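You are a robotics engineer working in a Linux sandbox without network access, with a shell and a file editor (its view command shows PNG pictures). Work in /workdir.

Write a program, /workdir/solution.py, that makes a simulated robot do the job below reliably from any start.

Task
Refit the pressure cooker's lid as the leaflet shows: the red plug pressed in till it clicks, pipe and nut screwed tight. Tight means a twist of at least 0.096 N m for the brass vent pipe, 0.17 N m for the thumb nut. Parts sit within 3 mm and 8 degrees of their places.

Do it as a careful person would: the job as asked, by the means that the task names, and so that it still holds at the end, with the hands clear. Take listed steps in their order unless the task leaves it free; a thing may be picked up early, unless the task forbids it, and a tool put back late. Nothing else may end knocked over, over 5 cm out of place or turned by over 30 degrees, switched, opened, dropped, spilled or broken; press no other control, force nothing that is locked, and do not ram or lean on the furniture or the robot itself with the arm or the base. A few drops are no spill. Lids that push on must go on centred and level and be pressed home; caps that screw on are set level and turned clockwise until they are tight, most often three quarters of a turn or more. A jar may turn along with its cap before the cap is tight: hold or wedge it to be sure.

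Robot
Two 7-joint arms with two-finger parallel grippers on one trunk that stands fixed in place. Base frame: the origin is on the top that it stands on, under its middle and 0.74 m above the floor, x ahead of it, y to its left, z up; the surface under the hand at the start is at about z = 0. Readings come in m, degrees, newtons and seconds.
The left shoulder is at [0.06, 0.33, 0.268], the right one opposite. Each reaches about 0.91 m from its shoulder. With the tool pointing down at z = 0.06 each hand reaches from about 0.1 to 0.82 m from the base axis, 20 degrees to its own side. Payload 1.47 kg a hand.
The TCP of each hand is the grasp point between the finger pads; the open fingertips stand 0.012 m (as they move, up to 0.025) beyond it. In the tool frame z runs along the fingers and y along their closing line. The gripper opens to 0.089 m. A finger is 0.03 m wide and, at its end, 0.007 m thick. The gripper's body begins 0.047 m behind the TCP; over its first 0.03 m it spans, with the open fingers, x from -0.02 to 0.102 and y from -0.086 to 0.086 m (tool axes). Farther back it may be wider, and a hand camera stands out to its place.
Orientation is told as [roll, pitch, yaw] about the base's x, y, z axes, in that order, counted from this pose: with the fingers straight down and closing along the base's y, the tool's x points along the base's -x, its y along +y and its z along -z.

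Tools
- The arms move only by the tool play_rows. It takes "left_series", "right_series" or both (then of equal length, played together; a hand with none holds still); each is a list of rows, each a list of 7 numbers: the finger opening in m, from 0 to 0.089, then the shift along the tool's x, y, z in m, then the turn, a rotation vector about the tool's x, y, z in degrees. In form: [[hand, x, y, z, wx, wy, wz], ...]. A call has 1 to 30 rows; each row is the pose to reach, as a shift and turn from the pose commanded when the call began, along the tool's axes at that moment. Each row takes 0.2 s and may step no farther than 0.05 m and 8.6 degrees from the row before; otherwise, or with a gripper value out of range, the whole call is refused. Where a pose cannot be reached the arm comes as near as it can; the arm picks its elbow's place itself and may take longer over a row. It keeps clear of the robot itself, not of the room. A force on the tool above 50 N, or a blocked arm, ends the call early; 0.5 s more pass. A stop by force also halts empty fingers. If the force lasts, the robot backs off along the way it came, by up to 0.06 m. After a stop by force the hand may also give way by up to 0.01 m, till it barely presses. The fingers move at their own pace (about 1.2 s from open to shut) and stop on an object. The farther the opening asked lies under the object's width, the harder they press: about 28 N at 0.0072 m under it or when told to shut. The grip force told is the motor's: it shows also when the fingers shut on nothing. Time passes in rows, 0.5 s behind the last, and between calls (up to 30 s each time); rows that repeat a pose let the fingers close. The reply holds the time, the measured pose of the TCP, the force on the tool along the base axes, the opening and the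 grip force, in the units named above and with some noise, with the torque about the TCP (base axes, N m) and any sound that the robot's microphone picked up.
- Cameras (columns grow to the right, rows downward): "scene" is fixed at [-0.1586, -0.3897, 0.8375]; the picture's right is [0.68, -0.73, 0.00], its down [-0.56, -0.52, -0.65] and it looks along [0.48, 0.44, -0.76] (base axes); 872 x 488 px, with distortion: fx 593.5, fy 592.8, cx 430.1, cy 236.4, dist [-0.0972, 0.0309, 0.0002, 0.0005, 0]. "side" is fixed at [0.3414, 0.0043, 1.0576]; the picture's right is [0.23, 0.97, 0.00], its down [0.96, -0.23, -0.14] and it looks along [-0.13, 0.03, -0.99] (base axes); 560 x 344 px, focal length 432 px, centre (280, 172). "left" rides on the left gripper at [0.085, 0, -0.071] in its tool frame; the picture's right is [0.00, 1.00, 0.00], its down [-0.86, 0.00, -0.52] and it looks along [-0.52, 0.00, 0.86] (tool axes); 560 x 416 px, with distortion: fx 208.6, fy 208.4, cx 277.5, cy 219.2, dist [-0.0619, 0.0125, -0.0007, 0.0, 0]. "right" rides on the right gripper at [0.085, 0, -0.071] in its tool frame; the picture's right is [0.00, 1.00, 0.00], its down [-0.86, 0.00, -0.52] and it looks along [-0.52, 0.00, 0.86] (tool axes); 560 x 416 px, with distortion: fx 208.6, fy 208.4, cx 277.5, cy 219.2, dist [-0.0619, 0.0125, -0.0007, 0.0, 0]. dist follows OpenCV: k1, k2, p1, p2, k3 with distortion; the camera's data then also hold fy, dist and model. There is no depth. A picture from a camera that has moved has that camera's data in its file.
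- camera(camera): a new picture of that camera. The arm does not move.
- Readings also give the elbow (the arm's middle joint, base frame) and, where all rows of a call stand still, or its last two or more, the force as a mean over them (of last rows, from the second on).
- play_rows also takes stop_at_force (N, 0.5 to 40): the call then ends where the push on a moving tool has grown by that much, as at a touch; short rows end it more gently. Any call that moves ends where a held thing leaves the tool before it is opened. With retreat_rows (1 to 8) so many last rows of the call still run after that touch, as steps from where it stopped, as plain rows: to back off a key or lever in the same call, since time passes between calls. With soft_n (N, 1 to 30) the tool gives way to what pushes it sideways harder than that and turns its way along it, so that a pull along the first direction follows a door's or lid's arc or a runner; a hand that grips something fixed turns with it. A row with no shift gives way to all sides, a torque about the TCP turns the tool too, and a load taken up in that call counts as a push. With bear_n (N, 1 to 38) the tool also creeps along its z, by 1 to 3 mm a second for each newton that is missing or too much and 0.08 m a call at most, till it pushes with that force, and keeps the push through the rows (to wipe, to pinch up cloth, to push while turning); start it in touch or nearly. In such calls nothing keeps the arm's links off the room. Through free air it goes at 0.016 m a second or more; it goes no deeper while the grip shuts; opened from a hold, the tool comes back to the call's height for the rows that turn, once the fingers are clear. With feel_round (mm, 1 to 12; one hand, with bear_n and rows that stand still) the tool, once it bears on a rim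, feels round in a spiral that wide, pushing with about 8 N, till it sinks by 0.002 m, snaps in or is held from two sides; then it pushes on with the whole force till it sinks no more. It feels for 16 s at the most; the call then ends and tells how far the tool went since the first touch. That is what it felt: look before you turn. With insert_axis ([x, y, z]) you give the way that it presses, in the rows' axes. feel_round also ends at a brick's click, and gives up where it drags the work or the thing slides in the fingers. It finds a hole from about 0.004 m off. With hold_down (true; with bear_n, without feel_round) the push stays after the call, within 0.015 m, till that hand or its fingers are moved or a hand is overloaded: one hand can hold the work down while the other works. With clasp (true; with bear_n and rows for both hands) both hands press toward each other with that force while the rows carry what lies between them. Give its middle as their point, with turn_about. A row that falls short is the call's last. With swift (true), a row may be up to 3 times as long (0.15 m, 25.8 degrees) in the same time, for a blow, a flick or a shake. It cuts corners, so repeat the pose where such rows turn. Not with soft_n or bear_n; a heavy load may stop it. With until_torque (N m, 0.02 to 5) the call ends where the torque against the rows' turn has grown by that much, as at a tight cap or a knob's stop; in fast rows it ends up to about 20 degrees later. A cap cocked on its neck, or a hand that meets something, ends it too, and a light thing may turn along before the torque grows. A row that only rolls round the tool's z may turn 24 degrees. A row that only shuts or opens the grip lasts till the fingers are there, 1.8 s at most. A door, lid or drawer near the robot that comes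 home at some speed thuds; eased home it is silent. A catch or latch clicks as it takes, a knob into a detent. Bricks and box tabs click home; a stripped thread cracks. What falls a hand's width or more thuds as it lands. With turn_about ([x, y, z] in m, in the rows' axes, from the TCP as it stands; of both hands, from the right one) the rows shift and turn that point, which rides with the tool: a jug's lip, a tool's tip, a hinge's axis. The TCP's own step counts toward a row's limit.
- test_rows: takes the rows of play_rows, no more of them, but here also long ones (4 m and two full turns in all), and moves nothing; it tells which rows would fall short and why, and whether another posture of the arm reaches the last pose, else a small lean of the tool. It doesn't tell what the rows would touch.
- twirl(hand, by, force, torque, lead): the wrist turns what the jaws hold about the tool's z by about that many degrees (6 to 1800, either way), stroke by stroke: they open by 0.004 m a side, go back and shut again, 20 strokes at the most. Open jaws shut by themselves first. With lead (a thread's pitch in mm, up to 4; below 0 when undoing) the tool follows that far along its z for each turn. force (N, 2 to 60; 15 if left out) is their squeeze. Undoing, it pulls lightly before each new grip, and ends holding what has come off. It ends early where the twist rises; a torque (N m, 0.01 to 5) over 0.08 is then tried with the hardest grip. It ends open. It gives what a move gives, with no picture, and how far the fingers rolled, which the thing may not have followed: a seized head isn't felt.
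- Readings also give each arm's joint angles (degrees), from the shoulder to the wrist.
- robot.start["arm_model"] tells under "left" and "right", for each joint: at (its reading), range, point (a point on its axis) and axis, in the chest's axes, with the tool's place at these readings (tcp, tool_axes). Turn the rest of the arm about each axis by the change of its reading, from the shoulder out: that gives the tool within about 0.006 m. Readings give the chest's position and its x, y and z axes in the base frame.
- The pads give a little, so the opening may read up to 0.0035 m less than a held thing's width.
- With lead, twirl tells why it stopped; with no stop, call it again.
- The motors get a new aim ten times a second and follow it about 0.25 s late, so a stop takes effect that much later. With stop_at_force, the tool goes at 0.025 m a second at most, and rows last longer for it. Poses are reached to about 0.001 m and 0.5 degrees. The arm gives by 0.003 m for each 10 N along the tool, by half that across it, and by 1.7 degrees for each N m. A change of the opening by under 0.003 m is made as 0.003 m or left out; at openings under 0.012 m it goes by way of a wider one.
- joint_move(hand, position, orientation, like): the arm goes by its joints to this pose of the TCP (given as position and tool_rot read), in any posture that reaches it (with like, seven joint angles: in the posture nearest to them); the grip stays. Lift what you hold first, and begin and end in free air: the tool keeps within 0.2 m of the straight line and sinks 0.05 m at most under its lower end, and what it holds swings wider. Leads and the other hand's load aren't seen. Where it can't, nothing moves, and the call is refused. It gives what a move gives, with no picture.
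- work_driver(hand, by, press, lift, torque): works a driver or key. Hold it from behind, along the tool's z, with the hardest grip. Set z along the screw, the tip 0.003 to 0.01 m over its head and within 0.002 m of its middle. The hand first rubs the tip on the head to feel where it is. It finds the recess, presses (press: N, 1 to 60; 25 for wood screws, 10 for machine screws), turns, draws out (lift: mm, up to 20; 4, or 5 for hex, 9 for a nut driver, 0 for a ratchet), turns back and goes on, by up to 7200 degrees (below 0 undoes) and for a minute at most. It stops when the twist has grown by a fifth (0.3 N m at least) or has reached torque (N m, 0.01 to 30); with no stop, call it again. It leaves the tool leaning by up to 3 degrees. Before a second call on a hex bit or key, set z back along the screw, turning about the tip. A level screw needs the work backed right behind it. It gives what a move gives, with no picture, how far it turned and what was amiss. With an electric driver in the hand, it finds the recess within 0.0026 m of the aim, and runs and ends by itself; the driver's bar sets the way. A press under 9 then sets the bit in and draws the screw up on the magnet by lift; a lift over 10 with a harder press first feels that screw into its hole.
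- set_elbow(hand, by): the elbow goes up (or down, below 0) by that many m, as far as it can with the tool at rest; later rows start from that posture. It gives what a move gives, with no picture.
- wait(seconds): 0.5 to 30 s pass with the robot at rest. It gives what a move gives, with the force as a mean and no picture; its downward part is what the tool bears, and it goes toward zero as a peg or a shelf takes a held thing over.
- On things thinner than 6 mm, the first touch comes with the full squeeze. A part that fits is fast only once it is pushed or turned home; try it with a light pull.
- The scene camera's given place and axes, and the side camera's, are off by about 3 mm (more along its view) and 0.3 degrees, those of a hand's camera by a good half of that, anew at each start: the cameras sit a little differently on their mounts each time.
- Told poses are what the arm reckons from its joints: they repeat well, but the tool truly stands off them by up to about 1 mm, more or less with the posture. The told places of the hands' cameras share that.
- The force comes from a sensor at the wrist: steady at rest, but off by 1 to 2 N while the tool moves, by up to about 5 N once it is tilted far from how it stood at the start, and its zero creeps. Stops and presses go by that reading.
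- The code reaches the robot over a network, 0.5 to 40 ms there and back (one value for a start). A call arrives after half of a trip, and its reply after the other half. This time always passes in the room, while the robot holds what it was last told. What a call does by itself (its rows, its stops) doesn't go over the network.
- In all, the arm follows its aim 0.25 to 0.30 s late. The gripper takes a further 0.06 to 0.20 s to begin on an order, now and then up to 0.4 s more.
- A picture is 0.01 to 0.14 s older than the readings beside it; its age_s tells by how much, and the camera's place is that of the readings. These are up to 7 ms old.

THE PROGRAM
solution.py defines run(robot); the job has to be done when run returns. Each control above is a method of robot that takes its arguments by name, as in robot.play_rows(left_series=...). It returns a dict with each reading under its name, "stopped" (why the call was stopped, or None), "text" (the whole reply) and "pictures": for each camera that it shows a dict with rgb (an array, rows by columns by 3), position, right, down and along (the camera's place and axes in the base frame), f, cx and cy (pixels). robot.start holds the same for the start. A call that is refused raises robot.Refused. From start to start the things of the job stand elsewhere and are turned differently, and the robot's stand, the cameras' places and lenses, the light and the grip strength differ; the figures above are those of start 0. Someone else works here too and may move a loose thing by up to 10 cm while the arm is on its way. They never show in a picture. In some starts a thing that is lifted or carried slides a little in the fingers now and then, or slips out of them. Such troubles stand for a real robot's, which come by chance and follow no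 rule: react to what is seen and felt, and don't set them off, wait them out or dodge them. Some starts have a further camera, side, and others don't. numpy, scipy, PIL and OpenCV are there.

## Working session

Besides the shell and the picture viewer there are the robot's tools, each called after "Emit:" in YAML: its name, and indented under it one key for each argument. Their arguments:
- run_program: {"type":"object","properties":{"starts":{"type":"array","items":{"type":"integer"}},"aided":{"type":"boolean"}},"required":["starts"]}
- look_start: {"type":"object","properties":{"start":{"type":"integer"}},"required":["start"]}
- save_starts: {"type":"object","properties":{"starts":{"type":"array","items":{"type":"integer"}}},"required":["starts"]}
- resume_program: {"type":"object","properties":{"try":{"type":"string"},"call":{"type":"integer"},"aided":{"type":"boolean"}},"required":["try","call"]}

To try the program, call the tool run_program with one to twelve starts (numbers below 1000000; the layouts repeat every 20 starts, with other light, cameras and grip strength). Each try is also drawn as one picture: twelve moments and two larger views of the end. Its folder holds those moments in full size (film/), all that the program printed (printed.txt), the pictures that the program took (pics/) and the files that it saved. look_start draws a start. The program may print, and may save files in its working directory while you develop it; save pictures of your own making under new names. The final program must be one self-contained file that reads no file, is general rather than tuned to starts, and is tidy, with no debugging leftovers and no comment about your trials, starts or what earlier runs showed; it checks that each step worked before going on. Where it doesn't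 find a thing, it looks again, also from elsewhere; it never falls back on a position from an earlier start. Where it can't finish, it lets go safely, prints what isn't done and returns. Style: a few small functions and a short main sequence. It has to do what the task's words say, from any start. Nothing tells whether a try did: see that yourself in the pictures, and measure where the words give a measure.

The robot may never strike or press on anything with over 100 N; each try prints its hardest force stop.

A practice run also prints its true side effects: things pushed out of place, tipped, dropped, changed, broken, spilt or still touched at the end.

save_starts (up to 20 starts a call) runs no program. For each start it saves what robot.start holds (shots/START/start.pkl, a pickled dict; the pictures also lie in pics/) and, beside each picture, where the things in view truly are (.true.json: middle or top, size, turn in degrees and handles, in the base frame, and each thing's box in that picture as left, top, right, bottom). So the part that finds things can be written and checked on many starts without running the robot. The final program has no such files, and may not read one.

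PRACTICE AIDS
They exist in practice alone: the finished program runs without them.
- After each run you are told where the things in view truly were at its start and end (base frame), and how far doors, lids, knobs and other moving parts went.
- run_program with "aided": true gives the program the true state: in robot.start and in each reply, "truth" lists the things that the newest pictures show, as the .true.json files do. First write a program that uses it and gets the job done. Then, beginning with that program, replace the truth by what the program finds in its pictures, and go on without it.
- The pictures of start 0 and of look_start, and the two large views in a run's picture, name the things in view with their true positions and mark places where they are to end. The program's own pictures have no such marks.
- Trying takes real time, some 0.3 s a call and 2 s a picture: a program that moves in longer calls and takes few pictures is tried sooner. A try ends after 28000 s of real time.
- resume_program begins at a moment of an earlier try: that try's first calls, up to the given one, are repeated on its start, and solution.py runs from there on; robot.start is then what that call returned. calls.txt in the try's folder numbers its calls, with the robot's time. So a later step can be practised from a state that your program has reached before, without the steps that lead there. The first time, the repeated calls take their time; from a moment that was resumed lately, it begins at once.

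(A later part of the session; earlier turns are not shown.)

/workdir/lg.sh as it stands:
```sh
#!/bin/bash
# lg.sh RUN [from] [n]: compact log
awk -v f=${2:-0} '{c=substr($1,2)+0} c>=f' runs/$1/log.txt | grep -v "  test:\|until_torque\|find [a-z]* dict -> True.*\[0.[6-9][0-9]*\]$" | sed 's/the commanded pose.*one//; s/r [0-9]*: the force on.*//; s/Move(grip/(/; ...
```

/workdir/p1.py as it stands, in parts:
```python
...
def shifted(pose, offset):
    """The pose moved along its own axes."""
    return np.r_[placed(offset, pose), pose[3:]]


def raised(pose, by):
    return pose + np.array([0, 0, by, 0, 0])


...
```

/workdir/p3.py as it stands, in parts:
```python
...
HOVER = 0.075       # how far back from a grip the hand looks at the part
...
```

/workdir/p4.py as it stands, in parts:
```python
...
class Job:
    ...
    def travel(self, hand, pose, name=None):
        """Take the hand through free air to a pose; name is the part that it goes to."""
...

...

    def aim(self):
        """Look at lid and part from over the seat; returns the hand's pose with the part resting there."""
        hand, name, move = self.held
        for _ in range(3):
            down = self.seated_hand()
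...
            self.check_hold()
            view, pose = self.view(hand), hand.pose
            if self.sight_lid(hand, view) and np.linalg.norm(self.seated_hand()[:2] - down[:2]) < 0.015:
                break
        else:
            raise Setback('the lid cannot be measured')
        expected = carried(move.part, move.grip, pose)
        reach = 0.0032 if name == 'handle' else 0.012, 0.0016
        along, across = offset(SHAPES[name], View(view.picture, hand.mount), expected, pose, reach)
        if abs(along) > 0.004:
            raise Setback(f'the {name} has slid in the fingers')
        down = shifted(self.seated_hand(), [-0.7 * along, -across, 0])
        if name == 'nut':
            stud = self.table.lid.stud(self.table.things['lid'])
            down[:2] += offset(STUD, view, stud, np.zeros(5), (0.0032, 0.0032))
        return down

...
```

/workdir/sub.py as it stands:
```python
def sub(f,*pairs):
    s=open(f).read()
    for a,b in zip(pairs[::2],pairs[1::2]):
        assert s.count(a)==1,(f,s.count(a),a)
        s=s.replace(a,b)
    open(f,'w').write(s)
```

View /workdir/v/a.png

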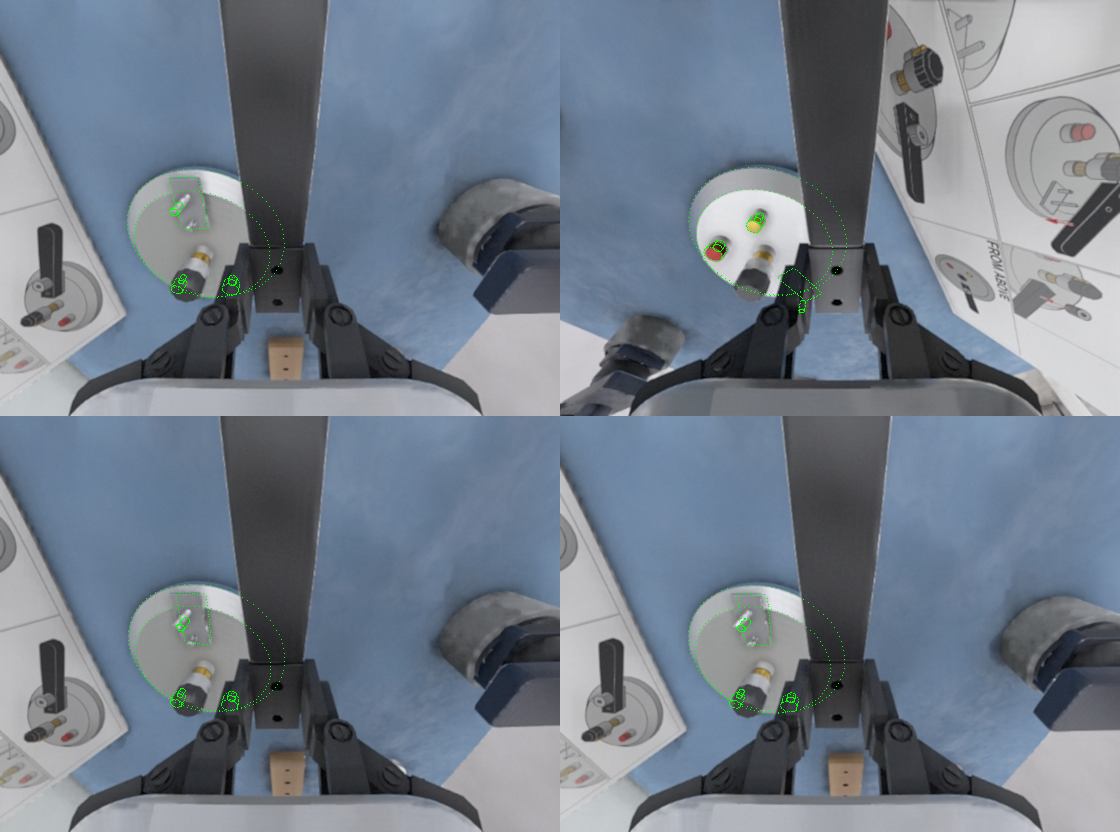

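```bash
cd /workdir && python3 - <<'E'
from sub import sub
sub('p4.py',
"""            self.travel(hand, shifted(down, [0, 0.08 * (name == 'handle'), HOVER]))
""","""            self.travel(hand, self.viewpoint(down))
""",
'''    def aim(self):
''','''    def viewpoint(self, down):
        """Where to look from: over the seat, or beside the lid with the handle, which would hide it."""
        if self.held[1] != 'handle':
            return raised(down, HOVER)
        middle = np.r_[self.table.things['lid'][:2], down[2:]]
        sides = [shifted(middle, [0.035, side, HOVER + 0.005]) for side in (0.08, -0.08)]
        return min(sides, key=lambda pose: abs(pose[0] - 0.27))

    def aim(self):
''')
E
grep -n "move.part\|Move(" p3.py p4.py dbg.py | head -40; ./mk.sh p1.py p2.py p3.py p4.py dbg.py
```

```text
p3.py:207:            moves += [Move(grip, width, gap, pose, part) for gap in gaps]
p3.py:214:    return Move(shifted(corner, [-0.015, 0, TIP]), width, opening(width), pose, pose)
p3.py:240:    facing = lambda twist: np.r_[seat[:3], hand.bearing(seat) + 180 + twist - move.grip[3] + move.part[3], 0]
p3.py:249:        yaw = hand.bearing(spot) + 180 + twist - (move.grip[3] - move.part[3]) * (pitch != 90)
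p3.py:251:        tips = placed([[-0.015, 0, -TIP], [0.015, 0, -TIP]], carried(move.grip, move.part, goal))
p3.py:262:    return (placed(SHAPES[name].points, move.part) - move.grip[:3]) @ axes(move.grip)
p3.py:267:    down = hand.wound(carried(move.grip, move.part, move.goal))
p3.py:288:                    + 140 * (opening(move.width) - move.gap) + 20 * np.linalg.norm(grip[:2] - move.part[:2]))
p4.py:145:        move = move._replace(grip=hand.pose, part=carried(move.part, move.rest, seen))
p4.py:168:        down = hand.wound(carried(move.grip, move.part, move.goal))
p4.py:215:        expected = carried(move.part, move.grip, pose)
p4.py:231:        return hand.wound(carried(move.grip, move.part, seat))
p4.py:250:            self.held = hand, name, move._replace(part=np.r_[move.part[:4], 180])
p4.py:369:                goals = resting_goals(self.table, hand, name, move, move.part[4])
p4.py:371:                              or move._replace(goal=move.part))
dbg.py:12:    if isinstance(v, Move): return 'Move(grip%s w%.0f/%.0f goal%s %d)' % (_f(v.grip), v.width * 1e3, v.gap * 1e3, _f(v.goal), v.stroke)
```

Emit:
run_program:
  starts: [13,14,15,16,17,18,19,4,5,11]
  aided: true

```text
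start 13: the program ran to its end; ended at 1899 s after 1323 calls; force stops 0; side effects: none; picture: runs/030_start13/film.png
truly, at the start (base frame, m): small cooker lid middle [0.226, -0.117, 0.03], turned -74.0 degrees; yellow pressure pin middle [0.266, 0.059, 0.011], turned -176.0 degrees; valve weight middle [0.311, 0.277, 0.016], turned -14.0 degrees; black lid handle middle [-0.01, -0.187, 0.008], turned -107.0 degrees; red safety plug middle [0.114, 0.127, 0.01], turned -97.0 degrees; brass vent pipe middle [0.286, 0.168, 0.01], turned -20.0 degrees; thumb nut middle [0.374, -0.104, 0.007], turned 7.0 degrees; leaflet middle [0.527, -0.014, 0.133], turned -91.0 degrees; valve board middle [0.18, 0.27, 0.009], turned -90.0 degrees
truly, at the end (base frame, m): small cooker lid middle [0.22, -0.104, 0.03], turned -77.0 degrees; yellow pressure pin middle [0.263, -0.054, 0.033], turned 22.0 degrees; valve weight middle [0.22, -0.103, 0.066], turned -64.0 degrees; black lid handle middle [0.4, -0.362, 0.008], turned 88.0 degrees; red safety plug middle [0.183, -0.075, 0.038], turned -127.0 degrees; brass vent pipe middle [0.22, -0.104, 0.047], turned -143.0 degrees; thumb nut middle [0.374, -0.104, 0.007], turned 7.0 degrees
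Setback: the left hand did not get through: stopped in row 2 (left hand): the held thing left the tool; the commanded pose is now the measured one
Setback: the pipe does not go into its seat
Setback: the right hand did not get through: stopped in row 18 (right hand): the held thing left the tool; the commanded pose is now the measured one
Setback: the fingers met something at the handle
Setback: the right hand did not get through: stopped in row 4 (right hand): the held thing left the tool; the commanded pose is now the measured one
Setback: the right hand did not get through: stopped in row 20 (right hand): the held thing left the tool; the commanded pose is now the measured one
Setback: the right hand did not get through: stopped in row 2 (right hand): the held thing left the tool; the commanded pose is now the measured one
Setback: the right hand did not get through: stopped in row 2 (right hand): the held thing left the tool; the commanded pose is now the measured one
Setback: the right hand did not get through: stopped in row 2 (right hand): the held thing left the tool; the commanded pose is now the measured one
Setback: the right hand did not get through: stopped in row 1 (right hand): the held thing left the tool; the commanded pose is now the measured one
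Not done: handle, nut.
END calls 1323 tests 141 t 1899 real 2934 cpu 166

start 14: the program ran to its end; ended at 1083 s after 648 calls; force stops 0; side effects: none; picture: runs/030_start14/film.png
truly, at the start (base frame, m): small cooker lid middle [0.391, 0.033, 0.03], turned -67.0 degrees; yellow pressure pin middle [0.241, 0.094, 0.011], turned -166.0 degrees; valve weight middle [0.172, 0.051, 0.016], turned 144.0 degrees; black lid handle middle [0.351, -0.296, 0.008], turned -165.0 degrees; red safety plug middle [0.221, 0.053, 0.01], turned -107.0 degrees; brass vent pipe middle [0.447, 0.19, 0.01], turned 99.0 degrees; thumb nut middle [0.328, -0.196, 0.007], turned 92.0 degrees; leaflet middle [0.625, 0.008, 0.133], turned -91.0 degrees; valve board middle [0.28, 0.27, 0.009], turned -90.0 degrees
truly, at the end (base frame, m): small cooker lid middle [0.392, 0.035, 0.03], turned -68.0 degrees; yellow pressure pin middle [0.407, 0.079, 0.038], turned 62.0 degrees; valve weight middle [0.392, 0.035, 0.066], turned 176.0 degrees; black lid handle middle [0.434, -0.07, 0.038], turned -68.0 degrees; red safety plug middle [0.351, 0.058, 0.038], turned -123.0 degrees; brass vent pipe middle [0.392, 0.035, 0.047], turned 145.0 degrees; thumb nut middle [0.418, -0.03, 0.053], turned -174.0 degrees
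Setback: the pin is not in the fingers
Setback: the pin has slid in the fingers
Setback: the pin has slid in the fingers
Setback: the right hand did not get through: stopped in row 2 (right hand): the held thing left the tool; the commanded pose is now the measured one
The lid is refitted.
END calls 648 tests 28 t 1083 real 1890 cpu 88

start 15: the program ran to its end; ended at 3718 s after 2907 calls; force stops 0; side effects: none; picture: runs/030_start15/film.png
truly, at the start (base frame, m): small cooker lid middle [0.262, -0.142, 0.03], turned -132.0 degrees; yellow pressure pin middle [0.353, 0.227, 0.011], turned 148.0 degrees; valve weight middle [0.186, 0.064, 0.016], turned 40.0 degrees; black lid handle middle [0.341, -0.419, 0.008], turned 121.0 degrees; red safety plug middle [0.157, 0.211, 0.01], turned -126.0 degrees; brass vent pipe middle [0.193, 0.297, 0.01], turned 137.0 degrees; thumb nut middle [0.488, -0.394, 0.007], turned -149.0 degrees; leaflet middle [0.574, -0.106, 0.133], turned -90.0 degrees; valve board middle [0.28, 0.22, 0.009], turned -90.0 degrees
truly, at the end (base frame, m): small cooker lid middle [0.26, -0.143, 0.03], turned -134.0 degrees; yellow pressure pin middle [0.306, -0.139, 0.038], turned 98.0 degrees; valve weight middle [0.26, -0.143, 0.066], turned 33.0 degrees; black lid handle middle [0.341, -0.361, 0.008], turned -96.0 degrees; red safety plug middle [0.264, -0.096, 0.038], turned -41.0 degrees; brass vent pipe middle [0.26, -0.143, 0.047], turned -127.0 degrees; thumb nut middle [0.488, -0.394, 0.007], turned -149.0 degrees
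Setback: no good grip on the handle
Setback: no good grip on the handle
Setback: no good grip on the handle
Setback: no good grip on the handle
Setback: no good grip on the handle
Setback: no good grip on the handle
Setback: no good grip on the handle
Setback: no good grip on the handle
Not done: handle, nut.
END calls 2907 tests 472 t 3718 real 5097 cpu 194

start 16: the program ran to its end; ended at 727 s after 429 calls; force stops 0; side effects: none; picture: runs/030_start16/film.png
truly, at the start (base frame, m): small cooker lid middle [0.266, -0.019, 0.03], turned -101.0 degrees; yellow pressure pin middle [0.442, 0.014, 0.011], turned 69.0 degrees; valve weight middle [0.316, 0.31, 0.016], turned -19.0 degrees; black lid handle middle [0.268, -0.257, 0.008], turned 179.0 degrees; red safety plug middle [0.241, -0.158, 0.01], turned 146.0 degrees; brass vent pipe middle [0.168, 0.128, 0.01], turned 154.0 degrees; thumb nut middle [0.408, -0.146, 0.007], turned -11.0 degrees; leaflet middle [0.584, -0.05, 0.133], turned -90.0 degrees; valve board middle [0.23, 0.22, 0.009], turned -90.0 degrees
truly, at the end (base frame, m): small cooker lid middle [0.272, -0.021, 0.03], turned -114.0 degrees; yellow pressure pin middle [0.314, 0.0, 0.038], turned 64.0 degrees; valve weight middle [0.273, -0.021, 0.066], turned -79.0 degrees; black lid handle middle [0.227, -0.124, 0.038], turned -114.0 degrees; red safety plug middle [0.26, 0.025, 0.038], turned 151.0 degrees; brass vent pipe middle [0.272, -0.021, 0.047], turned 109.0 degrees; thumb nut middle [0.244, -0.084, 0.053], turned 94.0 degrees
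The lid is refitted.
END calls 429 tests 16 t 727 real 1477 cpu 47

start 17: the program ran to its end; ended at 922 s after 556 calls; force stops 0; side effects: none; picture: runs/030_start17/film.png
truly, at the start (base frame, m): small cooker lid middle [0.332, 0.088, 0.03], turned 81.0 degrees; yellow pressure pin middle [0.358, 0.397, 0.011], turned -91.0 degrees; valve weight middle [0.477, 0.135, 0.016], turned -8.0 degrees; black lid handle middle [0.243, -0.177, 0.008], turned 13.0 degrees; red safety plug middle [0.337, 0.221, 0.01], turned 25.0 degrees; brass vent pipe middle [0.194, 0.4, 0.01], turned -158.0 degrees; thumb nut middle [0.379, -0.122, 0.007], turned -105.0 degrees; valve board middle [0.28, 0.42, 0.009], turned -90.0 degrees; leaflet middle [0.62, 0.085, 0.133], turned -89.0 degrees
truly, at the end (base frame, m): small cooker lid middle [0.331, 0.086, 0.03], turned 78.0 degrees; yellow pressure pin middle [0.295, 0.057, 0.038], turned -62.0 degrees; valve weight middle [0.332, 0.086, 0.066], turned -7.0 degrees; black lid handle middle [0.354, 0.197, 0.038], turned 78.0 degrees; red safety plug middle [0.353, 0.045, 0.038], turned -7.0 degrees; brass vent pipe middle [0.331, 0.086, 0.047], turned 158.0 degrees; thumb nut middle [0.346, 0.155, 0.053], turned 10.0 degrees; valve board middle [0.28, 0.42, 0.009], turned -90.0 degrees
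Setback: the pin is not in the fingers
Setback: the left hand did not get through: stopped in row 3 (left hand): the held thing left the tool; the commanded pose is now the measured one
The lid is refitted.
END calls 556 tests 24 t 922 real 1685 cpu 67

start 18: the program ran to its end; ended at 1149 s after 746 calls; force stops 0; side effects: none; picture: runs/030_start18/film.png
truly, at the start (base frame, m): small cooker lid middle [0.395, 0.123, 0.03], turned -71.0 degrees; yellow pressure pin middle [0.109, 0.249, 0.011], turned -74.0 degrees; valve weight middle [0.384, 0.329, 0.016], turned -51.0 degrees; black lid handle middle [0.387, -0.239, 0.008], turned -106.0 degrees; red safety plug middle [0.185, 0.27, 0.01], turned -28.0 degrees; brass vent pipe middle [0.206, 0.144, 0.01], turned 138.0 degrees; thumb nut middle [0.22, 0.007, 0.007], turned -89.0 degrees; leaflet middle [0.634, 0.1, 0.133], turned -90.0 degrees; valve board middle [0.28, 0.37, 0.009], turned -90.0 degrees
truly, at the end (base frame, m): small cooker lid middle [0.4, 0.123, 0.03], turned -76.0 degrees; yellow pressure pin middle [0.421, 0.165, 0.038], turned -103.0 degrees; valve weight middle [0.401, 0.122, 0.066], turned -87.0 degrees; black lid handle middle [0.429, 0.013, 0.038], turned -76.0 degrees; red safety plug middle [0.363, 0.15, 0.038], turned -120.0 degrees; brass vent pipe middle [0.4, 0.123, 0.047], turned 125.0 degrees; thumb nut middle [0.417, 0.055, 0.053], turned -18.0 degrees; valve board middle [0.28, 0.37, 0.009], turned -90.0 degrees
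Setback: the left hand did not get through: out of reach
Setback: no good grip on the pipe
Setback: the right hand did not get through: stopped in row 8 (right hand): the held thing left the tool; the commanded pose is now the measured one
The lid is refitted.
END calls 746 tests 66 t 1149 real 2024 cpu 78

start 19: the program ran to its end; ended at 699 s after 413 calls; force stops 0; side effects: none; picture: runs/030_start19/film.png
truly, at the start (base frame, m): small cooker lid middle [0.35, 0.021, 0.03], turned 172.0 degrees; yellow pressure pin middle [0.181, -0.06, 0.011], turned -51.0 degrees; valve weight middle [0.382, 0.176, 0.016], turned 8.0 degrees; black lid handle middle [0.294, -0.197, 0.008], turned -60.0 degrees; red safety plug middle [0.37, 0.343, 0.01], turned -50.0 degrees; brass vent pipe middle [0.195, 0.144, 0.01], turned 4.0 degrees; thumb nut middle [0.382, -0.293, 0.007], turned 37.0 degrees; leaflet middle [0.627, -0.04, 0.133], turned -91.0 degrees; valve board middle [0.28, 0.27, 0.009], turned -90.0 degrees
truly, at the end (base frame, m): small cooker lid middle [0.348, 0.017, 0.03], turned 170.0 degrees; yellow pressure pin middle [0.378, -0.02, 0.038], turned -74.0 degrees; valve weight middle [0.349, 0.016, 0.066], turned -10.0 degrees; black lid handle middle [0.236, 0.037, 0.038], turned 170.0 degrees; red safety plug middle [0.389, 0.04, 0.038], turned -94.0 degrees; brass vent pipe middle [0.348, 0.017, 0.047], turned 144.0 degrees; thumb nut middle [0.279, 0.029, 0.053], turned -174.0 degrees
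The lid is refitted.
END calls 413 tests 14 t 699 real 1410 cpu 46

start 4: the program ran to its end; ended at 1019 s after 602 calls; force stops 0; side effects: none; picture: runs/030_start4/film.png
truly, at the start (base frame, m): small cooker lid middle [0.393, -0.11, 0.03], turned -145.0 degrees; yellow pressure pin middle [0.195, -0.092, 0.011], turned -37.0 degrees; valve weight middle [0.303, 0.317, 0.016], turned -132.0 degrees; black lid handle middle [0.45, -0.399, 0.008], turned 87.0 degrees; red safety plug middle [0.167, -0.034, 0.01], turned -33.0 degrees; brass vent pipe middle [0.218, 0.185, 0.01], turned 112.0 degrees; thumb nut middle [0.34, -0.281, 0.007], turned -132.0 degrees; leaflet middle [0.634, -0.15, 0.133], turned -90.0 degrees; valve board middle [0.28, 0.12, 0.009], turned -90.0 degrees
truly, at the end (base frame, m): small cooker lid middle [0.394, -0.125, 0.03], turned -175.0 degrees; yellow pressure pin middle [0.433, -0.152, 0.038], turned -98.0 degrees; valve weight middle [0.394, -0.125, 0.066], turned 166.0 degrees; black lid handle middle [0.281, -0.136, 0.038], turned -175.0 degrees; red safety plug middle [0.427, -0.092, 0.038], turned -38.0 degrees; brass vent pipe middle [0.394, -0.125, 0.047], turned 6.0 degrees; thumb nut middle [0.324, -0.131, 0.053], turned -35.0 degrees
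Setback: the handle does not go into its seat
Setback: the right hand did not get through: stopped in row 2 (right hand): the held thing left the tool; the commanded pose is now the measured one
The lid is refitted.
END calls 602 tests 25 t 1019 real 2017 cpu 64

start 5: the program ran to its end; ended at 962 s after 559 calls; force stops 0; side effects: none; picture: runs/030_start5/film.png
truly, at the start (base frame, m): small cooker lid middle [0.339, 0.082, 0.03], turned 83.0 degrees; yellow pressure pin middle [0.07, 0.121, 0.011], turned 139.0 degrees; valve weight middle [0.179, 0.094, 0.016], turned 166.0 degrees; black lid handle middle [0.231, -0.146, 0.008], turned 104.0 degrees; red safety plug middle [0.294, 0.41, 0.01], turned -139.0 degrees; brass vent pipe middle [0.161, 0.285, 0.01], turned -86.0 degrees; thumb nut middle [0.396, -0.127, 0.007], turned 51.0 degrees; leaflet middle [0.578, 0.047, 0.133], turned -93.0 degrees; valve board middle [0.23, 0.32, 0.009], turned -90.0 degrees
truly, at the end (base frame, m): small cooker lid middle [0.324, 0.092, 0.03], turned 65.0 degrees; yellow pressure pin middle [0.282, 0.072, 0.038], turned 89.0 degrees; valve weight middle [0.324, 0.092, 0.066], turned -179.0 degrees; black lid handle middle [0.371, 0.196, 0.038], turned 65.0 degrees; red safety plug middle [0.336, 0.047, 0.038], turned 145.0 degrees; brass vent pipe middle [0.324, 0.092, 0.047], turned 28.0 degrees; thumb nut middle [0.353, 0.156, 0.053], turned 163.0 degrees
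Setback: the left hand did not get through: stopped in row 1 (left hand): the held thing left the tool; the commanded pose is now the measured one
Setback: the handle does not go into its seat
The lid is refitted.
END calls 559 tests 20 t 962 real 1938 cpu 66

start 11: the program ran to its end; ended at 875 s after 565 calls; force stops 0; side effects: none; picture: runs/030_start11/film.png
truly, at the start (base frame, m): small cooker lid middle [0.324, 0.031, 0.03], turned -87.0 degrees; yellow pressure pin middle [0.162, 0.354, 0.011], turned 180.0 degrees; valve weight middle [0.316, 0.259, 0.016], turned -37.0 degrees; black lid handle middle [0.161, -0.145, 0.008], turned -173.0 degrees; red safety plug middle [0.318, 0.156, 0.01], turned 21.0 degrees; brass vent pipe middle [0.112, 0.13, 0.01], turned -91.0 degrees; thumb nut middle [0.372, -0.155, 0.007], turned 133.0 degrees; leaflet middle [0.566, -0.046, 0.133], turned -95.0 degrees; valve board middle [0.23, 0.32, 0.009], turned -90.0 degrees
truly, at the end (base frame, m): small cooker lid middle [0.325, 0.031, 0.03], turned -89.0 degrees; yellow pressure pin middle [0.355, 0.067, 0.038], turned -135.0 degrees; valve weight middle [0.326, 0.031, 0.066], turned -72.0 degrees; black lid handle middle [0.327, -0.082, 0.038], turned -89.0 degrees; red safety plug middle [0.295, 0.067, 0.038], turned 60.0 degrees; brass vent pipe middle [0.325, 0.031, 0.047], turned 177.0 degrees; thumb nut middle [0.326, -0.039, 0.053], turned -33.0 degrees
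Setback: the pipe is not in the fingers
The lid is refitted.
END calls 565 tests 36 t 875 real 1617 cpu 60
```

```bash
cd /workdir; for s in 4 5; do n=$(grep -n "plan handle" runs/030_start$s/log.txt | head -1 | cut -d: -f1); tail -n +$n runs/030_start$s/log.txt | grep -v "  test:\|until_torque\|dict ->" | sed 's/the commanded pose.*one//; s/r [0-9]*: the force on.*//; s/Move(grip/(/; s/ -> None//' | cut -c1-190 | sed '/fit handle/q'; echo; done
```

```text
c331 t519 plan handle False -> (R ([448.1 -448.5 28.0 87.3 0] w28/42 goal[288.3 -145.1 38.0 -160.4 0] 0)) 
c336 t526 find handle list -> True [452.3 -399.4 8.0 86.5 0] <handle 450 -399 f0 y87 t0> [0.79]
c344 t536 pick R handle -> ([449.0 -449.3 28.1 86.8 0] w28/42 goal[288.3 -145.1 38.0 -160.4 0] 0) w 0.0279
c348 t541 sight_lid R View -> True [395.0 -107.1 13.2 -160.6 0] <lid 394 -107 f0 y-161 t0> agree 0.77
c348 t541 aim -> [335.9 -127.4 58.1 199.7 0] <handle 290 -60 f101 y-161 t4>[289.7 -59.5 117.2 199.3 0] off [1.3 0.6]
c353 t547      {'stop_at_force': 3} [ 337.  -127.3   89.4] -159.9 F [0.2, -0.1, 1.3] Mz 0.0 gap 0.0279 
c354 t550      {'bear_n': 6} [ 337.1 -127.2   89.3] -159.9 F [-0.8, -0.5, 3.8] Mz 0.0 gap 0.0279 
c355 t557      {'bear_n': 7, 'feel_round': 3} [ 333.8 -127.9   74.8] -159.9 F [1.2, 0.7, 0.3] Mz 0.0 gap 0.0279 r 10: it sank and bears again, or is hel
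c356 t558 insert [335.9 -127.4 58.1 199.7 0] -> False [333.8 -127.9 150.7 200.1 -1]
c359 t560 sight_lid R View -> True [394.1 -106.8 13.2 -160.8 0] <lid 393 -107 f0 y-161 t0> agree 0.78
c359 t560 aim -> [335.4 -126.8 58.1 199.5 0] <handle 288 -60 f93 y-160 t8>[287.7 -59.9 117.7 199.6 0] off [2.1 0.6]
c362 t564      {'stop_at_force': 3} [ 335.3 -126.9   89.2] -160.4 F [0.3, 0.3, 0.6] Mz 0.01 gap 0.0279 
c363 t566      {'bear_n': 6} [ 335.4 -126.8   89.2] -160.4 F [-1.7, -1.1, 5.9] Mz 0.02 gap 0.0279 
c364 t573      {'bear_n': 7, 'feel_round': 3} [ 332.5 -129.    77.4] -160.5 F [0.4, 0.3, 1.2] Mz 0.0 gap 0.0279 r 10: it sank and bears again, or is hel
c365 t574 insert [335.4 -126.8 58.1 199.5 0] -> False [332.0 -128.8 151.9 199.5 0]
c365 t574 SETBACK the handle does not go into its seat (0.026, 0.0279)
c372 t582 put_down 
c404 t636 plan handle False -> (R ([385.9 -372.2 28.0 253.8 0] w28/42 goal[286.2 -145.3 38.0 -160.7 0] 0)) 
c409 t644 find handle list -> True [371.7 -420.2 8.0 253.1 0] <handle 371 -421 f0 y-106 t0> [0.82]
c416 t653      {} [ 386.  -372.8  114. ] -106.8 F [0.4, 0.2, 0.8] Mz 0.0 gap 0.0 r 2: the held thing left the tool; the c
c416 t653 SETBACK the right hand did not get through: stopped in row 2 (right hand): the held thing left the tool;  (0.026, 0.0)
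c449 t710 plan handle False -> (R ([392.4 -371.7 28.0 248.9 0] w28/42 goal[286.3 -145.5 38.0 -160.7 0] 0)) 
c454 t717 find handle list -> True [373.6 -418.9 8.0 248.3 0] <handle 373 -419 f0 y-111 t0> [0.84]
c462 t726 pick R handle -> ([391.8 -372.7 28.3 248.2 0] w28/42 goal[286.3 -145.5 38.0 -160.7 0] 0) w 0.0279
c466 t731 sight_lid R View -> True [393.1 -107.3 13.2 -160.7 0] <lid 392 -108 f0 y-161 t0> agree 0.80
c466 t731 aim -> [334.3 -127.7 58.3 199.3 0] <handle 285 -61 f101 y-160 t4>[285.8 -60.9 116.9 199.7 0] off [ 2.4 -0. ]
c470 t736      {'stop_at_force': 3} [ 334.9 -127.3   88.3] -160.9 F [0.1, 0.3, 1.2] Mz 0.01 gap 0.0279 
c471 t738      {'bear_n': 6} [ 334.8 -127.9   88.5] -160.9 F [-0.8, -0.4, 3.9] Mz 0.01 gap 0.0279 
c472 t744      {'bear_n': 7, 'feel_round': 3} [ 331.3 -128.3   69.3] -160.8 F [0.4, 0.8, 0.6] Mz 0.0 gap 0.0279 r 10: it sank and bears again, or is hel
c473 t745 insert [334.3 -127.7 58.3 199.3 0] -> False [330.4 -128.7 144.5 199.2 1]
c476 t748 sight_lid R View -> True [391.7 -107.7 13.2 -160.7 0] <lid 391 -108 f0 y-161 t0> agree 0.77
c476 t748 aim -> [332.7 -128.0 58.3 199.2 0] <handle 287 -61 f101 y-161 t4>[287.8 -60.5 117.7 199.2 0] off [2.1 0. ]
c480 t753      {'stop_at_force': 3} [ 333.  -127.9   88. ] -160.4 F [-0.1, 0.2, 0.9] Mz 0.0 gap 0.0279 
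c481 t756      {'bear_n': 6} [ 333.2 -128.    88. ] -160.4 F [-0.9, 0.8, 5.2] Mz -0.01 gap 0.0279 
c482 t762      {'bear_n': 7, 'feel_round': 3} [ 329.3 -128.7   59. ] -160.1 F [0.0, 0.4, 1.5] Mz 0.0 gap 0.0279 r 10: it sank and bears again, or is hel
c482 t762 insert [332.7 -128.0 58.3 199.2 0] -> True [329.3 -128.7 59.0 199.9 0]
c484 t765 fit handle 

c328 t539 plan handle False -> (L ([243.0 -194.5 28.0 103.6 0] w28/42 goal[379.5 185.1 38.0 69.1 0] 0)) 
c333 t546 find handle list -> True [232.1 -144.7 8.0 103.2 0] <handle 231 -146 f0 y104 t0> [0.85]
c341 t556 pick L handle -> ([243.7 -193.5 28.2 103.2 0] w28/42 goal[379.5 185.1 38.0 69.1 0] 0) w 0.0280
c345 t561 sight_lid L View -> True [338.7 78.7 13.2 69.1 0] <lid 338 78 f0 y69 t0> agree 0.73
c345 t561 aim -> [360.5 136.7 58.2 69.1 0] <handle 295 186 f106 y69 t2>[294.9 186.9 119.9 69.0 -0] off [ 1.9 -0.5]
c350 t566      {'stop_at_force': 3} [360.7 137.   87.2] 69.4 F [-0.7, -0.3, -0.5] Mz 0.01 gap 0.028 
c351 t569      {'bear_n': 6} [361.  136.5  76.8] 69.3 F [-2.0, -1.4, 4.3] Mz 0.01 gap 0.028 
c352 t586      {'bear_n': 7, 'feel_round': 3} [358.6 137.4  74.2] 68.1 F [-2.4, -4.1, 6.7] Mz 0.01 gap 0.028 
c354 t588 insert [360.5 136.7 58.2 69.1 0] -> False [360.0 136.6 149.9 68.4 -0]
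c357 t590 sight_lid L View -> True [333.6 83.1 13.2 68.5 0] <lid 333 82 f0 y68 t0> agree 0.71
c357 t590 aim -> [357.2 141.7 58.2 68.5 0] <handle 295 187 f97 y69 t6>[295.1 187.0 118.3 69.4 -0] off [0.2 0.3]
c361 t596      {'stop_at_force': 3} [356.3 141.8  73.3] 68.3 F [-2.3, -0.1, -1.4] Mz 0.0 gap 0.028 
c362 t598      {'bear_n': 6} [357.8 141.1  73.2] 68.3 F [-2.5, 0.7, 5.5] Mz 0.02 gap 0.028 
c363 t615      {'bear_n': 7, 'feel_round': 3} [352.  145.7  69.6] 67.9 F [-1.9, -4.5, 7.7] Mz -0.02 gap 0.028 
c365 t617 insert [357.2 141.7 58.2 68.5 0] -> False [352.1 145.8 144.7 67.9 0]
c365 t617 SETBACK the handle does not go into its seat (0.028, 0.0)
c371 t628      {'stop_at_force': 4} [391.3 439.4  28.3] -80.0 F [-2.1, -0.1, 3.0] Mz 0.0 gap 0.028 
c373 t630 put_down 
c406 t689 plan handle False -> (L ([392.5 439.6 28.0 279.6 0] w28/42 goal[367.3 196.9 38.0 70.0 0] 0)) 
c411 t694 find handle list -> True [401.2 390.9 8.0 280.4 0] <handle 400 390 f0 y-80 t0> [0.87]
c417 t702 pick L handle -> ([392.2 440.1 28.4 280.2 0] w28/42 goal[367.3 196.9 38.0 70.0 0] 0) w 0.0280
c422 t711 sight_lid L View -> True [328.5 90.0 13.2 70.2 0] <lid 328 89 f0 y70 t0> agree 0.74
c422 t711 aim -> [349.0 148.3 58.4 70.0 0] <handle 284 199 f110 y70 t0>[283.2 197.9 118.1 70.0 0] off [ 2.4 -0.5]
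c427 t718      {'stop_at_force': 3} [349.2 148.   58.2] 69.8 F [-1.0, 0.0, -0.5] Mz 0.01 gap 0.028 
c427 t718 insert [349.0 148.3 58.4 70.0 0] -> True [349.2 148.0 58.2 69.8 0]
c429 t720 fit handle 
```

```bash
cd /workdir && grep -h "plan \|SETBACK\|fit \|HEARD" runs/030_start13/log.txt | sed 's/Move(grip/(/; s/; the comm.*//' | cut -c1-150 | head -70; echo; grep -h "plan handle\|SETBACK" runs/030_start15/log.txt | sed 's/Move(grip/(/' | cut -c1-150 | head -8; grep -A12 -m2 "plan handle" runs/030_start15/log.txt | cut -c1-200 | tail -16
```

```text
c67 t142 plan plug False -> (R ([112.5 127.5 34.5 270.0 0] w18/32 goal[186.1 -90.4 38.5 -27.8 0] 0)) 
c96 t183 HEARD snap
c98 t185 fit plug -> None 
c103 t192 plan pin False -> (L ([263.7 58.5 36.5 120.0 0] w13/27 goal[244.3 -73.6 37.5 -5.5 0] 0)) 
c130 t227 fit pin -> None 
c132 t227 plan pipe False -> (L ([280.3 169.3 28.0 158.6 0] w19/33 goal[250.0 60.0 9.3 35.1 90] 0)) 
c155 t252 plan pipe False -> (L ([271.3 75.0 29.6 35.1 50] w6/26 goal[250.0 60.0 18.5 215.1 0] 0)) 
c169 t270 SETBACK the left hand did not get through: stopped in row 2 (left hand): the held thing left the tool
c202 t329 plan pipe False -> (L ([308.0 96.8 28.0 124.8 0] w37/51 goal[250.0 60.0 9.3 35.1 90] 0)) 
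c225 t355 plan pipe False -> (L ([271.3 75.0 29.6 35.1 50] w6/26 goal[250.0 60.0 18.5 215.1 0] 0)) 
c251 t386 plan pipe False -> (L ([250.0 60.0 36.5 125.1 0] w19/33 goal[225.3 -117.1 51.5 290.3 0] 180)) 
c304 t484 SETBACK the pipe does not go into its seat (0.0187, 0.0)
c344 t551 plan pipe False -> (L ([246.7 60.9 36.5 124.8 0] w19/33 goal[218.0 -103.3 51.5 380.0 0] 180)) 
c426 t703 fit pipe -> None 
c428 t703 plan weight False -> (L ([309.9 276.6 40.0 165.0 0] w29/43 goal[217.8 -103.3 66.0 -55.0 0] 0)) 
c456 t739 fit weight -> None 
c468 t747 plan handle False -> (R ([-4.1 -181.4 32.1 223.6 -35] w31/67 goal[400.0 -360.0 8.0 84.9 0] 0)) 
c495 t782 plan handle False -> (R ([400.0 -360.0 28.0 84.9 0] w31/45 goal[400.0 -360.0 8.0 264.9 0] 0)) 
c512 t806 HEARD thud
c512 t806 SETBACK the right hand did not get through: stopped in row 18 (right hand): the held thing left the tool
c548 t864 plan handle False -> (R ([394.4 -357.8 28.0 191.5 0] w31/45 goal[400.0 -360.0 8.0 264.9 0] 0)) 
c555 t873 SETBACK the fingers met something at the handle (0.0, 0.0447)
c590 t933 plan handle False -> (R ([451.7 -363.3 28.0 192.4 0] w31/45 goal[400.0 -360.0 8.0 264.9 0] 0)) 
c618 t963 plan handle False -> (R ([400.0 -360.0 28.0 84.9 0] w31/45 goal[400.0 -360.0 8.0 444.9 0] 0)) 
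c634 t986 HEARD thud
c634 t986 SETBACK the right hand did not get through: stopped in row 4 (right hand): the held thing left the tool
c670 t1042 plan handle False -> (R ([400.0 -355.2 28.0 256.6 0] w31/45 goal[400.0 -360.0 8.0 84.9 0] 0)) 
c700 t1074 plan handle False -> (R ([400.0 -360.0 28.0 84.9 0] w31/45 goal[400.0 -360.0 8.0 264.9 0] 0)) 
c728 t1110 plan handle False -> (R ([400.0 -360.0 28.0 84.9 0] w31/45 goal[400.0 -360.0 8.0 444.9 0] 0)) 
c755 t1142 plan handle False -> (R ([400.0 -360.0 28.0 84.9 0] w31/45 goal[400.0 -360.0 8.0 624.9 0] 0)) 
c784 t1177 plan handle False -> (R ([400.0 -360.0 28.0 84.9 0] w31/45 goal[400.0 -360.0 8.0 804.9 0] 0)) 
c811 t1209 plan handle False -> (R ([400.0 -360.0 28.0 84.9 0] w31/45 goal[400.0 -360.0 8.0 984.9 0] 0)) 
c826 t1230 HEARD thud
c826 t1230 SETBACK the right hand did not get through: stopped in row 20 (right hand): the held thing left the tool
c862 t1288 plan handle False -> (R ([395.6 -361.7 28.0 224.8 0] w31/45 goal[400.0 -360.0 8.0 264.9 0] 0)) 
c892 t1320 plan handle False -> (R ([400.0 -360.0 28.0 84.9 0] w31/45 goal[400.0 -360.0 8.0 444.9 0] 0)) 
c921 t1354 plan handle False -> (R ([400.0 -360.0 28.0 84.9 0] w31/45 goal[400.0 -360.0 8.0 624.9 0] 0)) 
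c950 t1388 plan handle False -> (R ([400.0 -360.0 28.0 84.9 0] w31/45 goal[400.0 -360.0 8.0 804.9 0] 0)) 
c965 t1406 SETBACK the right hand did not get through: stopped in row 2 (right hand): the held thing left the tool
c1002 t1467 plan handle False -> (R ([391.6 -362.4 28.0 264.0 0] w31/45 goal[400.0 -360.0 8.0 264.9 0] 0)) 
c1028 t1496 plan handle False -> (R ([400.0 -360.0 28.0 84.9 0] w31/45 goal[400.0 -360.0 8.0 444.9 0] 0)) 
c1057 t1530 plan handle False -> (R ([400.0 -360.0 28.0 84.9 0] w31/45 goal[400.0 -360.0 8.0 624.9 0] 0)) 
c1077 t1557 SETBACK the right hand did not get through: stopped in row 2 (right hand): the held thing left the tool
c1114 t1614 plan handle False -> (R ([396.4 -359.8 28.0 255.5 0] w31/45 goal[400.0 -360.0 8.0 264.9 0] 0)) 
c1142 t1644 plan handle False -> (R ([400.0 -360.0 28.0 84.9 0] w31/45 goal[400.0 -360.0 8.0 444.9 0] 0)) 
c1171 t1678 plan handle False -> (R ([400.0 -360.0 28.0 84.9 0] w31/45 goal[400.0 -360.0 8.0 624.9 0] 0)) 
c1198 t1710 plan handle False -> (R ([400.0 -360.0 28.0 84.9 0] w31/45 goal[400.0 -360.0 8.0 804.9 0] 0)) 
c1227 t1743 plan handle False -> (R ([400.0 -360.0 28.0 84.9 0] w31/45 goal[400.0 -360.0 8.0 984.9 0] 0)) 
c1242 t1761 SETBACK the right hand did not get through: stopped in row 2 (right hand): the held thing left the tool
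c1279 t1822 plan handle False -> (R ([406.9 -362.1 28.0 89.2 0] w31/45 goal[400.0 -360.0 8.0 264.9 0] 0)) 
c1291 t1838 HEARD thud
c1291 t1838 SETBACK the right hand did not get through: stopped in row 1 (right hand): the held thing left the tool

c347 t517 plan handle False -> (R ([336.6 -411.5 28.0 121.4 0] w31/45 goal[340.0 -360.0 8.0 263.9 0] 0)) 
c376 t551 plan handle False -> (R ([340.0 -360.0 28.0 83.9 0] w31/45 goal[340.0 -360.0 8.0 443.9 0] 0)) 
c405 t587 plan handle False -> (R ([340.0 -360.0 28.0 83.9 0] w31/45 goal[340.0 -360.0 8.0 623.9 0] 0)) 
c437 t624 plan handle False -> (R ([340.0 -360.0 28.0 83.9 0] w31/45 goal[340.0 -360.0 8.0 803.9 0] 0)) 
c467 t660 plan handle False -> (R ([340.0 -360.0 28.0 83.9 0] w31/45 goal[340.0 -360.0 8.0 983.9 0] 0)) 
c497 t695 plan handle False -> (R ([340.0 -360.0 28.0 83.9 0] w31/45 goal[340.0 -360.0 8.0 1163.9 0] 0)) 
c525 t730 plan handle False -> (R ([340.0 -360.0 28.0 83.9 0] w31/45 goal[340.0 -360.0 8.0 1343.9 0] 0)) 
c555 t765 plan handle False -> (R ([340.0 -360.0 28.0 83.9 0] w31/45 goal[340.0 -360.0 8.0 1523.9 0] 0)) 
c360 t534 pick R handle -> Move(grip[341.1 -417.4 28.0 120.4 0] w31/45 goal[340.0 -360.0 8.0 263.9 0] 0) w 0.0314
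c367 t545 put_down -> None 
c374 t551   test: left hand would fall short: row 22 (row 22: the arm would meet the other arm; short by 0.028 m and 6.0 degrees; another posture of
c376 t551 plan handle False -> (R Move(grip[340.0 -360.0 28.0 83.9 0] w31/45 goal[340.0 -360.0 8.0 443.9 0] 0)) 
c381 t558 find handle list -> True [342.1 -357.5 8.0 263.4 0] <handle 342 -358 f0 y-97 t0> [0.76]
c389 t568 pick R handle -> Move(grip[342.1 -357.7 28.4 83.0 -0] w31/45 goal[340.0 -360.0 8.0 443.9 0] 0) w 0.0311
c395 t579      {'stop_at_force': 4} [ 341.2 -359.7   28.2] -96.6 F [-0.2, -0.5, 0.6] Mz 0.01 gap 0.0311 r 5: the force on the tool changed by as
c397 t581 put_down -> None 
c403 t587   test: left hand would fall short: row 22, 23, 24, 25 (row 22: the arm is stretched; short by 0.003 m and 0.0 degrees; no clear posture r
c405 t587 plan handle False -> (R Move(grip[340.0 -360.0 28.0 83.9 0] w31/45 goal[340.0 -360.0 8.0 623.9 0] 0)) 
c410 t594 find handle list -> True [340.2 -358.1 8.0 444.1 0] <handle 341 -359 f0 y84 t0> [0.76]
c420 t606 pick R handle -> Move(grip[340.1 -357.7 27.3 84.3 -0] w31/45 goal[340.0 -360.0 8.0 623.9 0] 0) w 0.0314
c428 t618 put_down -> None 
c435 t624   test: left hand would fall short: row 22 (row 22: the arm would meet the other arm; short by 0.027 m and 6.0 degrees; another posture of
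c437 t624 plan handle False -> (R Move(grip[340.0 -360.0 28.0 83.9 0] w31/45 goal[340.0 -360.0 8.0 803.9 0] 0)) 
c442 t630 find handle list -> True [341.5 -357.8 8.0 624.2 0] <handle 341 -359 f0 y-96 t0> [0.79]
```

```bash
cd /workdir; W=175 ./lg.sh 030_start13 251 26; grep -h "until_torque\|bear_n': 1\|tighten" runs/030_start4/log.txt | sed 's/r [0-9]*: the t.*/STOP/; s/.bear_n.: //; s/.until_torque.: //' | cut -c1-130 | sed -n '5,12p;20,50p'; python3 sv.py 030_start13 130 257 270 285 296 | tail -1 | cut -c1-400
```

```text
c251 t386 plan pipe False -> (L ([250.0 60.0 36.5 125.1 0] w19/33 goal[225.3 -117.1 51.5 290.3 0] 180)) 
c257 t393 find pipe list -> True [249.6 59.0 18.5 215.1 0] <pipe 251 60 f0 y47 t0> [0.8]
c266 t404 pick L pipe -> ([249.4 59.7 36.5 125.4 0] w19/33 goal[225.3 -117.1 51.5 290.3 0] 180) w 0.0187
c270 t408 sight_lid L View -> True [225.0 -117.4 13.2 -75.1 0] <lid 226 -117 f0 y-75 t0> agree 0.78
c270 t408 aim -> [223.4 -117.0 69.5 200.6 0] <pipe 225 -117 f105 y122 t0>[225.5 -116.9 125.5 290.2 -0] off [-1.   0.6]
c275 t414      {'stop_at_force': 3} [ 223.3 -117.6   74.8] -159.5 F [-0.1, 0.4, 0.1] Mz -0.01 gap 0.0185 
c276 t416      {'bear_n': 6} [ 224.  -118.3   74.9] -159.6 F [-1.0, 0.8, 5.9] Mz -0.01 gap 0.0185 
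c277 t433      {'bear_n': 7, 'feel_round': 3} [ 224.4 -115.9   71.6] -159.6 F [0.9, -2.8, 4.8] Mz 0.0 gap 0.0187 
c279 t435 insert [223.4 -117.0 69.5 200.6 0] -> False [224.8 -115.9 146.5 200.4 0]
c291 t448 find lid list -> True [220.5 -108.6 13.2 -75.7 0] <lid 222 -108 f0 y-75 t0> [0.86]
c291 t448 sight_lid L View -> False [220.5 -108.6 13.2 -75.7 0] <lid 222 -108 f0 y-75 t0> agree 0.79
c295 t458 sight_lid L View -> True [220.4 -108.7 13.2 -75.8 0] <lid 222 -108 f0 y-75 t0> agree 0.78
c295 t458 aim -> [219.2 -108.5 69.5 200.6 0] <pipe 221 -109 f106 y121 t0>[221.2 -109.0 126.5 290.1 0] off [-0.6  0.4]
c300 t463      {'stop_at_force': 3} [ 218.9 -108.1   74.6] -159.5 F [-0.3, 0.6, -0.2] Mz 0.0 gap 0.0187 
c301 t466      {'bear_n': 6} [ 219.4 -109.3   74.6] -159.6 F [-0.5, 1.9, 6.0] Mz -0.01 gap 0.0187 
c302 t483      {'bear_n': 7, 'feel_round': 3} [ 220.2 -107.4   71.3] -160.1 F [0.5, -2.8, 5.0] Mz 0.01 gap 0.0187 
c304 t484 insert [219.2 -108.5 69.5 200.6 0] -> False [220.0 -106.6 144.4 200.3 1]
c304 t484 SETBACK the pipe does not go into its seat (0.0187, 0.0)
c309 t490      {'stop_at_force': 4} [248.5  60.6  40.4] -144.6 F [-0.6, 0.6, 0.9] Mz 0.0 gap 0.0187 
c311 t492 put_down 
c344 t551 plan pipe False -> (L ([246.7 60.9 36.5 124.8 0] w19/33 goal[218.0 -103.3 51.5 380.0 0] 180)) 
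c350 t559 find pipe list -> True [247.6 59.9 18.5 304.8 0] <pipe 249 61 f0 y136 t0> [0.8]
c358 t569 pick L pipe -> ([247.6 59.6 36.4 124.7 0] w19/33 goal[218.0 -103.3 51.5 380.0 0] 180) w 0.0187
c362 t573 sight_lid L View -> True [217.8 -103.3 13.2 -76.7 0] <lid 219 -103 f0 y-76 t0> agree 0.72
c362 t573 aim -> [218.6 -102.6 69.4 199.9 0] <pipe 218 -103 f107 y-149 t2>[217.7 -102.9 125.7 379.8 0] off [1.1 0.6]
c366 t578      {'stop_at_force': 3} [ 218.5 -102.9   69.2] -159.8 F [0.2, 1.1, 0.7] Mz 0.01 gap 0.0187 
c268 t413      {4, 0.09} [ 394.8 -110.7   66.3] 123.3 F [-0.8, -2.2, 4.7] Mz 0.02 gap 0.0185 
c273 t427      {4, 0.09} [ 395.8 -110.5   66.9] 122.7 F [1.9, -0.1, 3.3] Mz 0.0 gap 0.0189 
c278 t439      {4, 0.09} [ 394.7 -110.5   66.6] 122.9 F [-0.3, -1.2, 3.8] Mz 0.02 gap 0.0185 
c283 t453      {4, 0.09} [ 395.8 -109.8   66.8] 123.2 F [0.6, 1.4, 3.7] Mz 0.02 gap 0.0185 
c289 t467      {4, 0.09} [ 395.  -110.1   66.6] 126.1 F [0.5, 0.3, 1.2] Mz -0.09 gap 0.0189 STOP
c296 t475      {10} [ 395.3 -109.9   67.6] -61.0 F [-2.8, -0.9, 9.8] Mz 0.13 gap 0.0189 
c296 t475 tighten [395.3 -110.6 67.3 303.3 0] -> True 
c510 t803      {4, 0.09} [ 320.8 -129.1   79.6] 127.3 F [0.3, -0.4, 1.1] Mz 0.0 gap 0.0248 
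c557 t932      {4, 0.09} [ 321.1 -129.4   76.5] 127.1 F [-2.1, -1.4, 4.0] Mz 0.04 gap 0.0248 
c564 t950      {4, 0.09} [ 322.  -129.5   75.6] 127.1 F [2.2, -0.5, 2.9] Mz -0.01 gap 0.0244 
c571 t967      {4, 0.09} [ 320.8 -129.3   75.7] 127.2 F [-1.9, -2.3, 4.5] Mz 0.04 gap 0.0244 
c578 t986      {4, 0.09} [ 322.4 -127.6   76.1] 127.3 F [-0.2, 2.9, 5.1] Mz 0.04 gap 0.0248 
c585 t996      {4, 0.09} [ 321.6 -129.7   77.3] -78.9 F [-0.7, -1.1, 1.9] Mz -0.08 gap 0.0244 STOP
c592 t1003      {10} [ 322.1 -128.5   76.8] -56.9 F [-2.9, -0.6, 9.5] Mz 0.24 gap 0.0248 
c592 t1003 tighten [321.3 -129.4 76.8 307.2 0] -> True 
[0, 0, 8, 12, 16, 20, 28, 32, 36, 40, 43, 46, 49, 56, 59, 62, 73, 85, 109, 119, 137, 162, 174, 177, 180, 183, 188, 191, 194, 197, 208, 231, 257, 270, 282, 285, 288, 291, 295, 315, 318, 321, 324, 330, 333, 336, 339, 350, 362, 433, 447, 474, 500, 517, 520, 523, 526, 532, 535, 538, 541, 553, 561, 564, 567, 570, 575, 578, 581, 584, 595, 623, 639, 642, 645, 648, 653, 656, 659, 662, 675, 705, 733, 760, 
```

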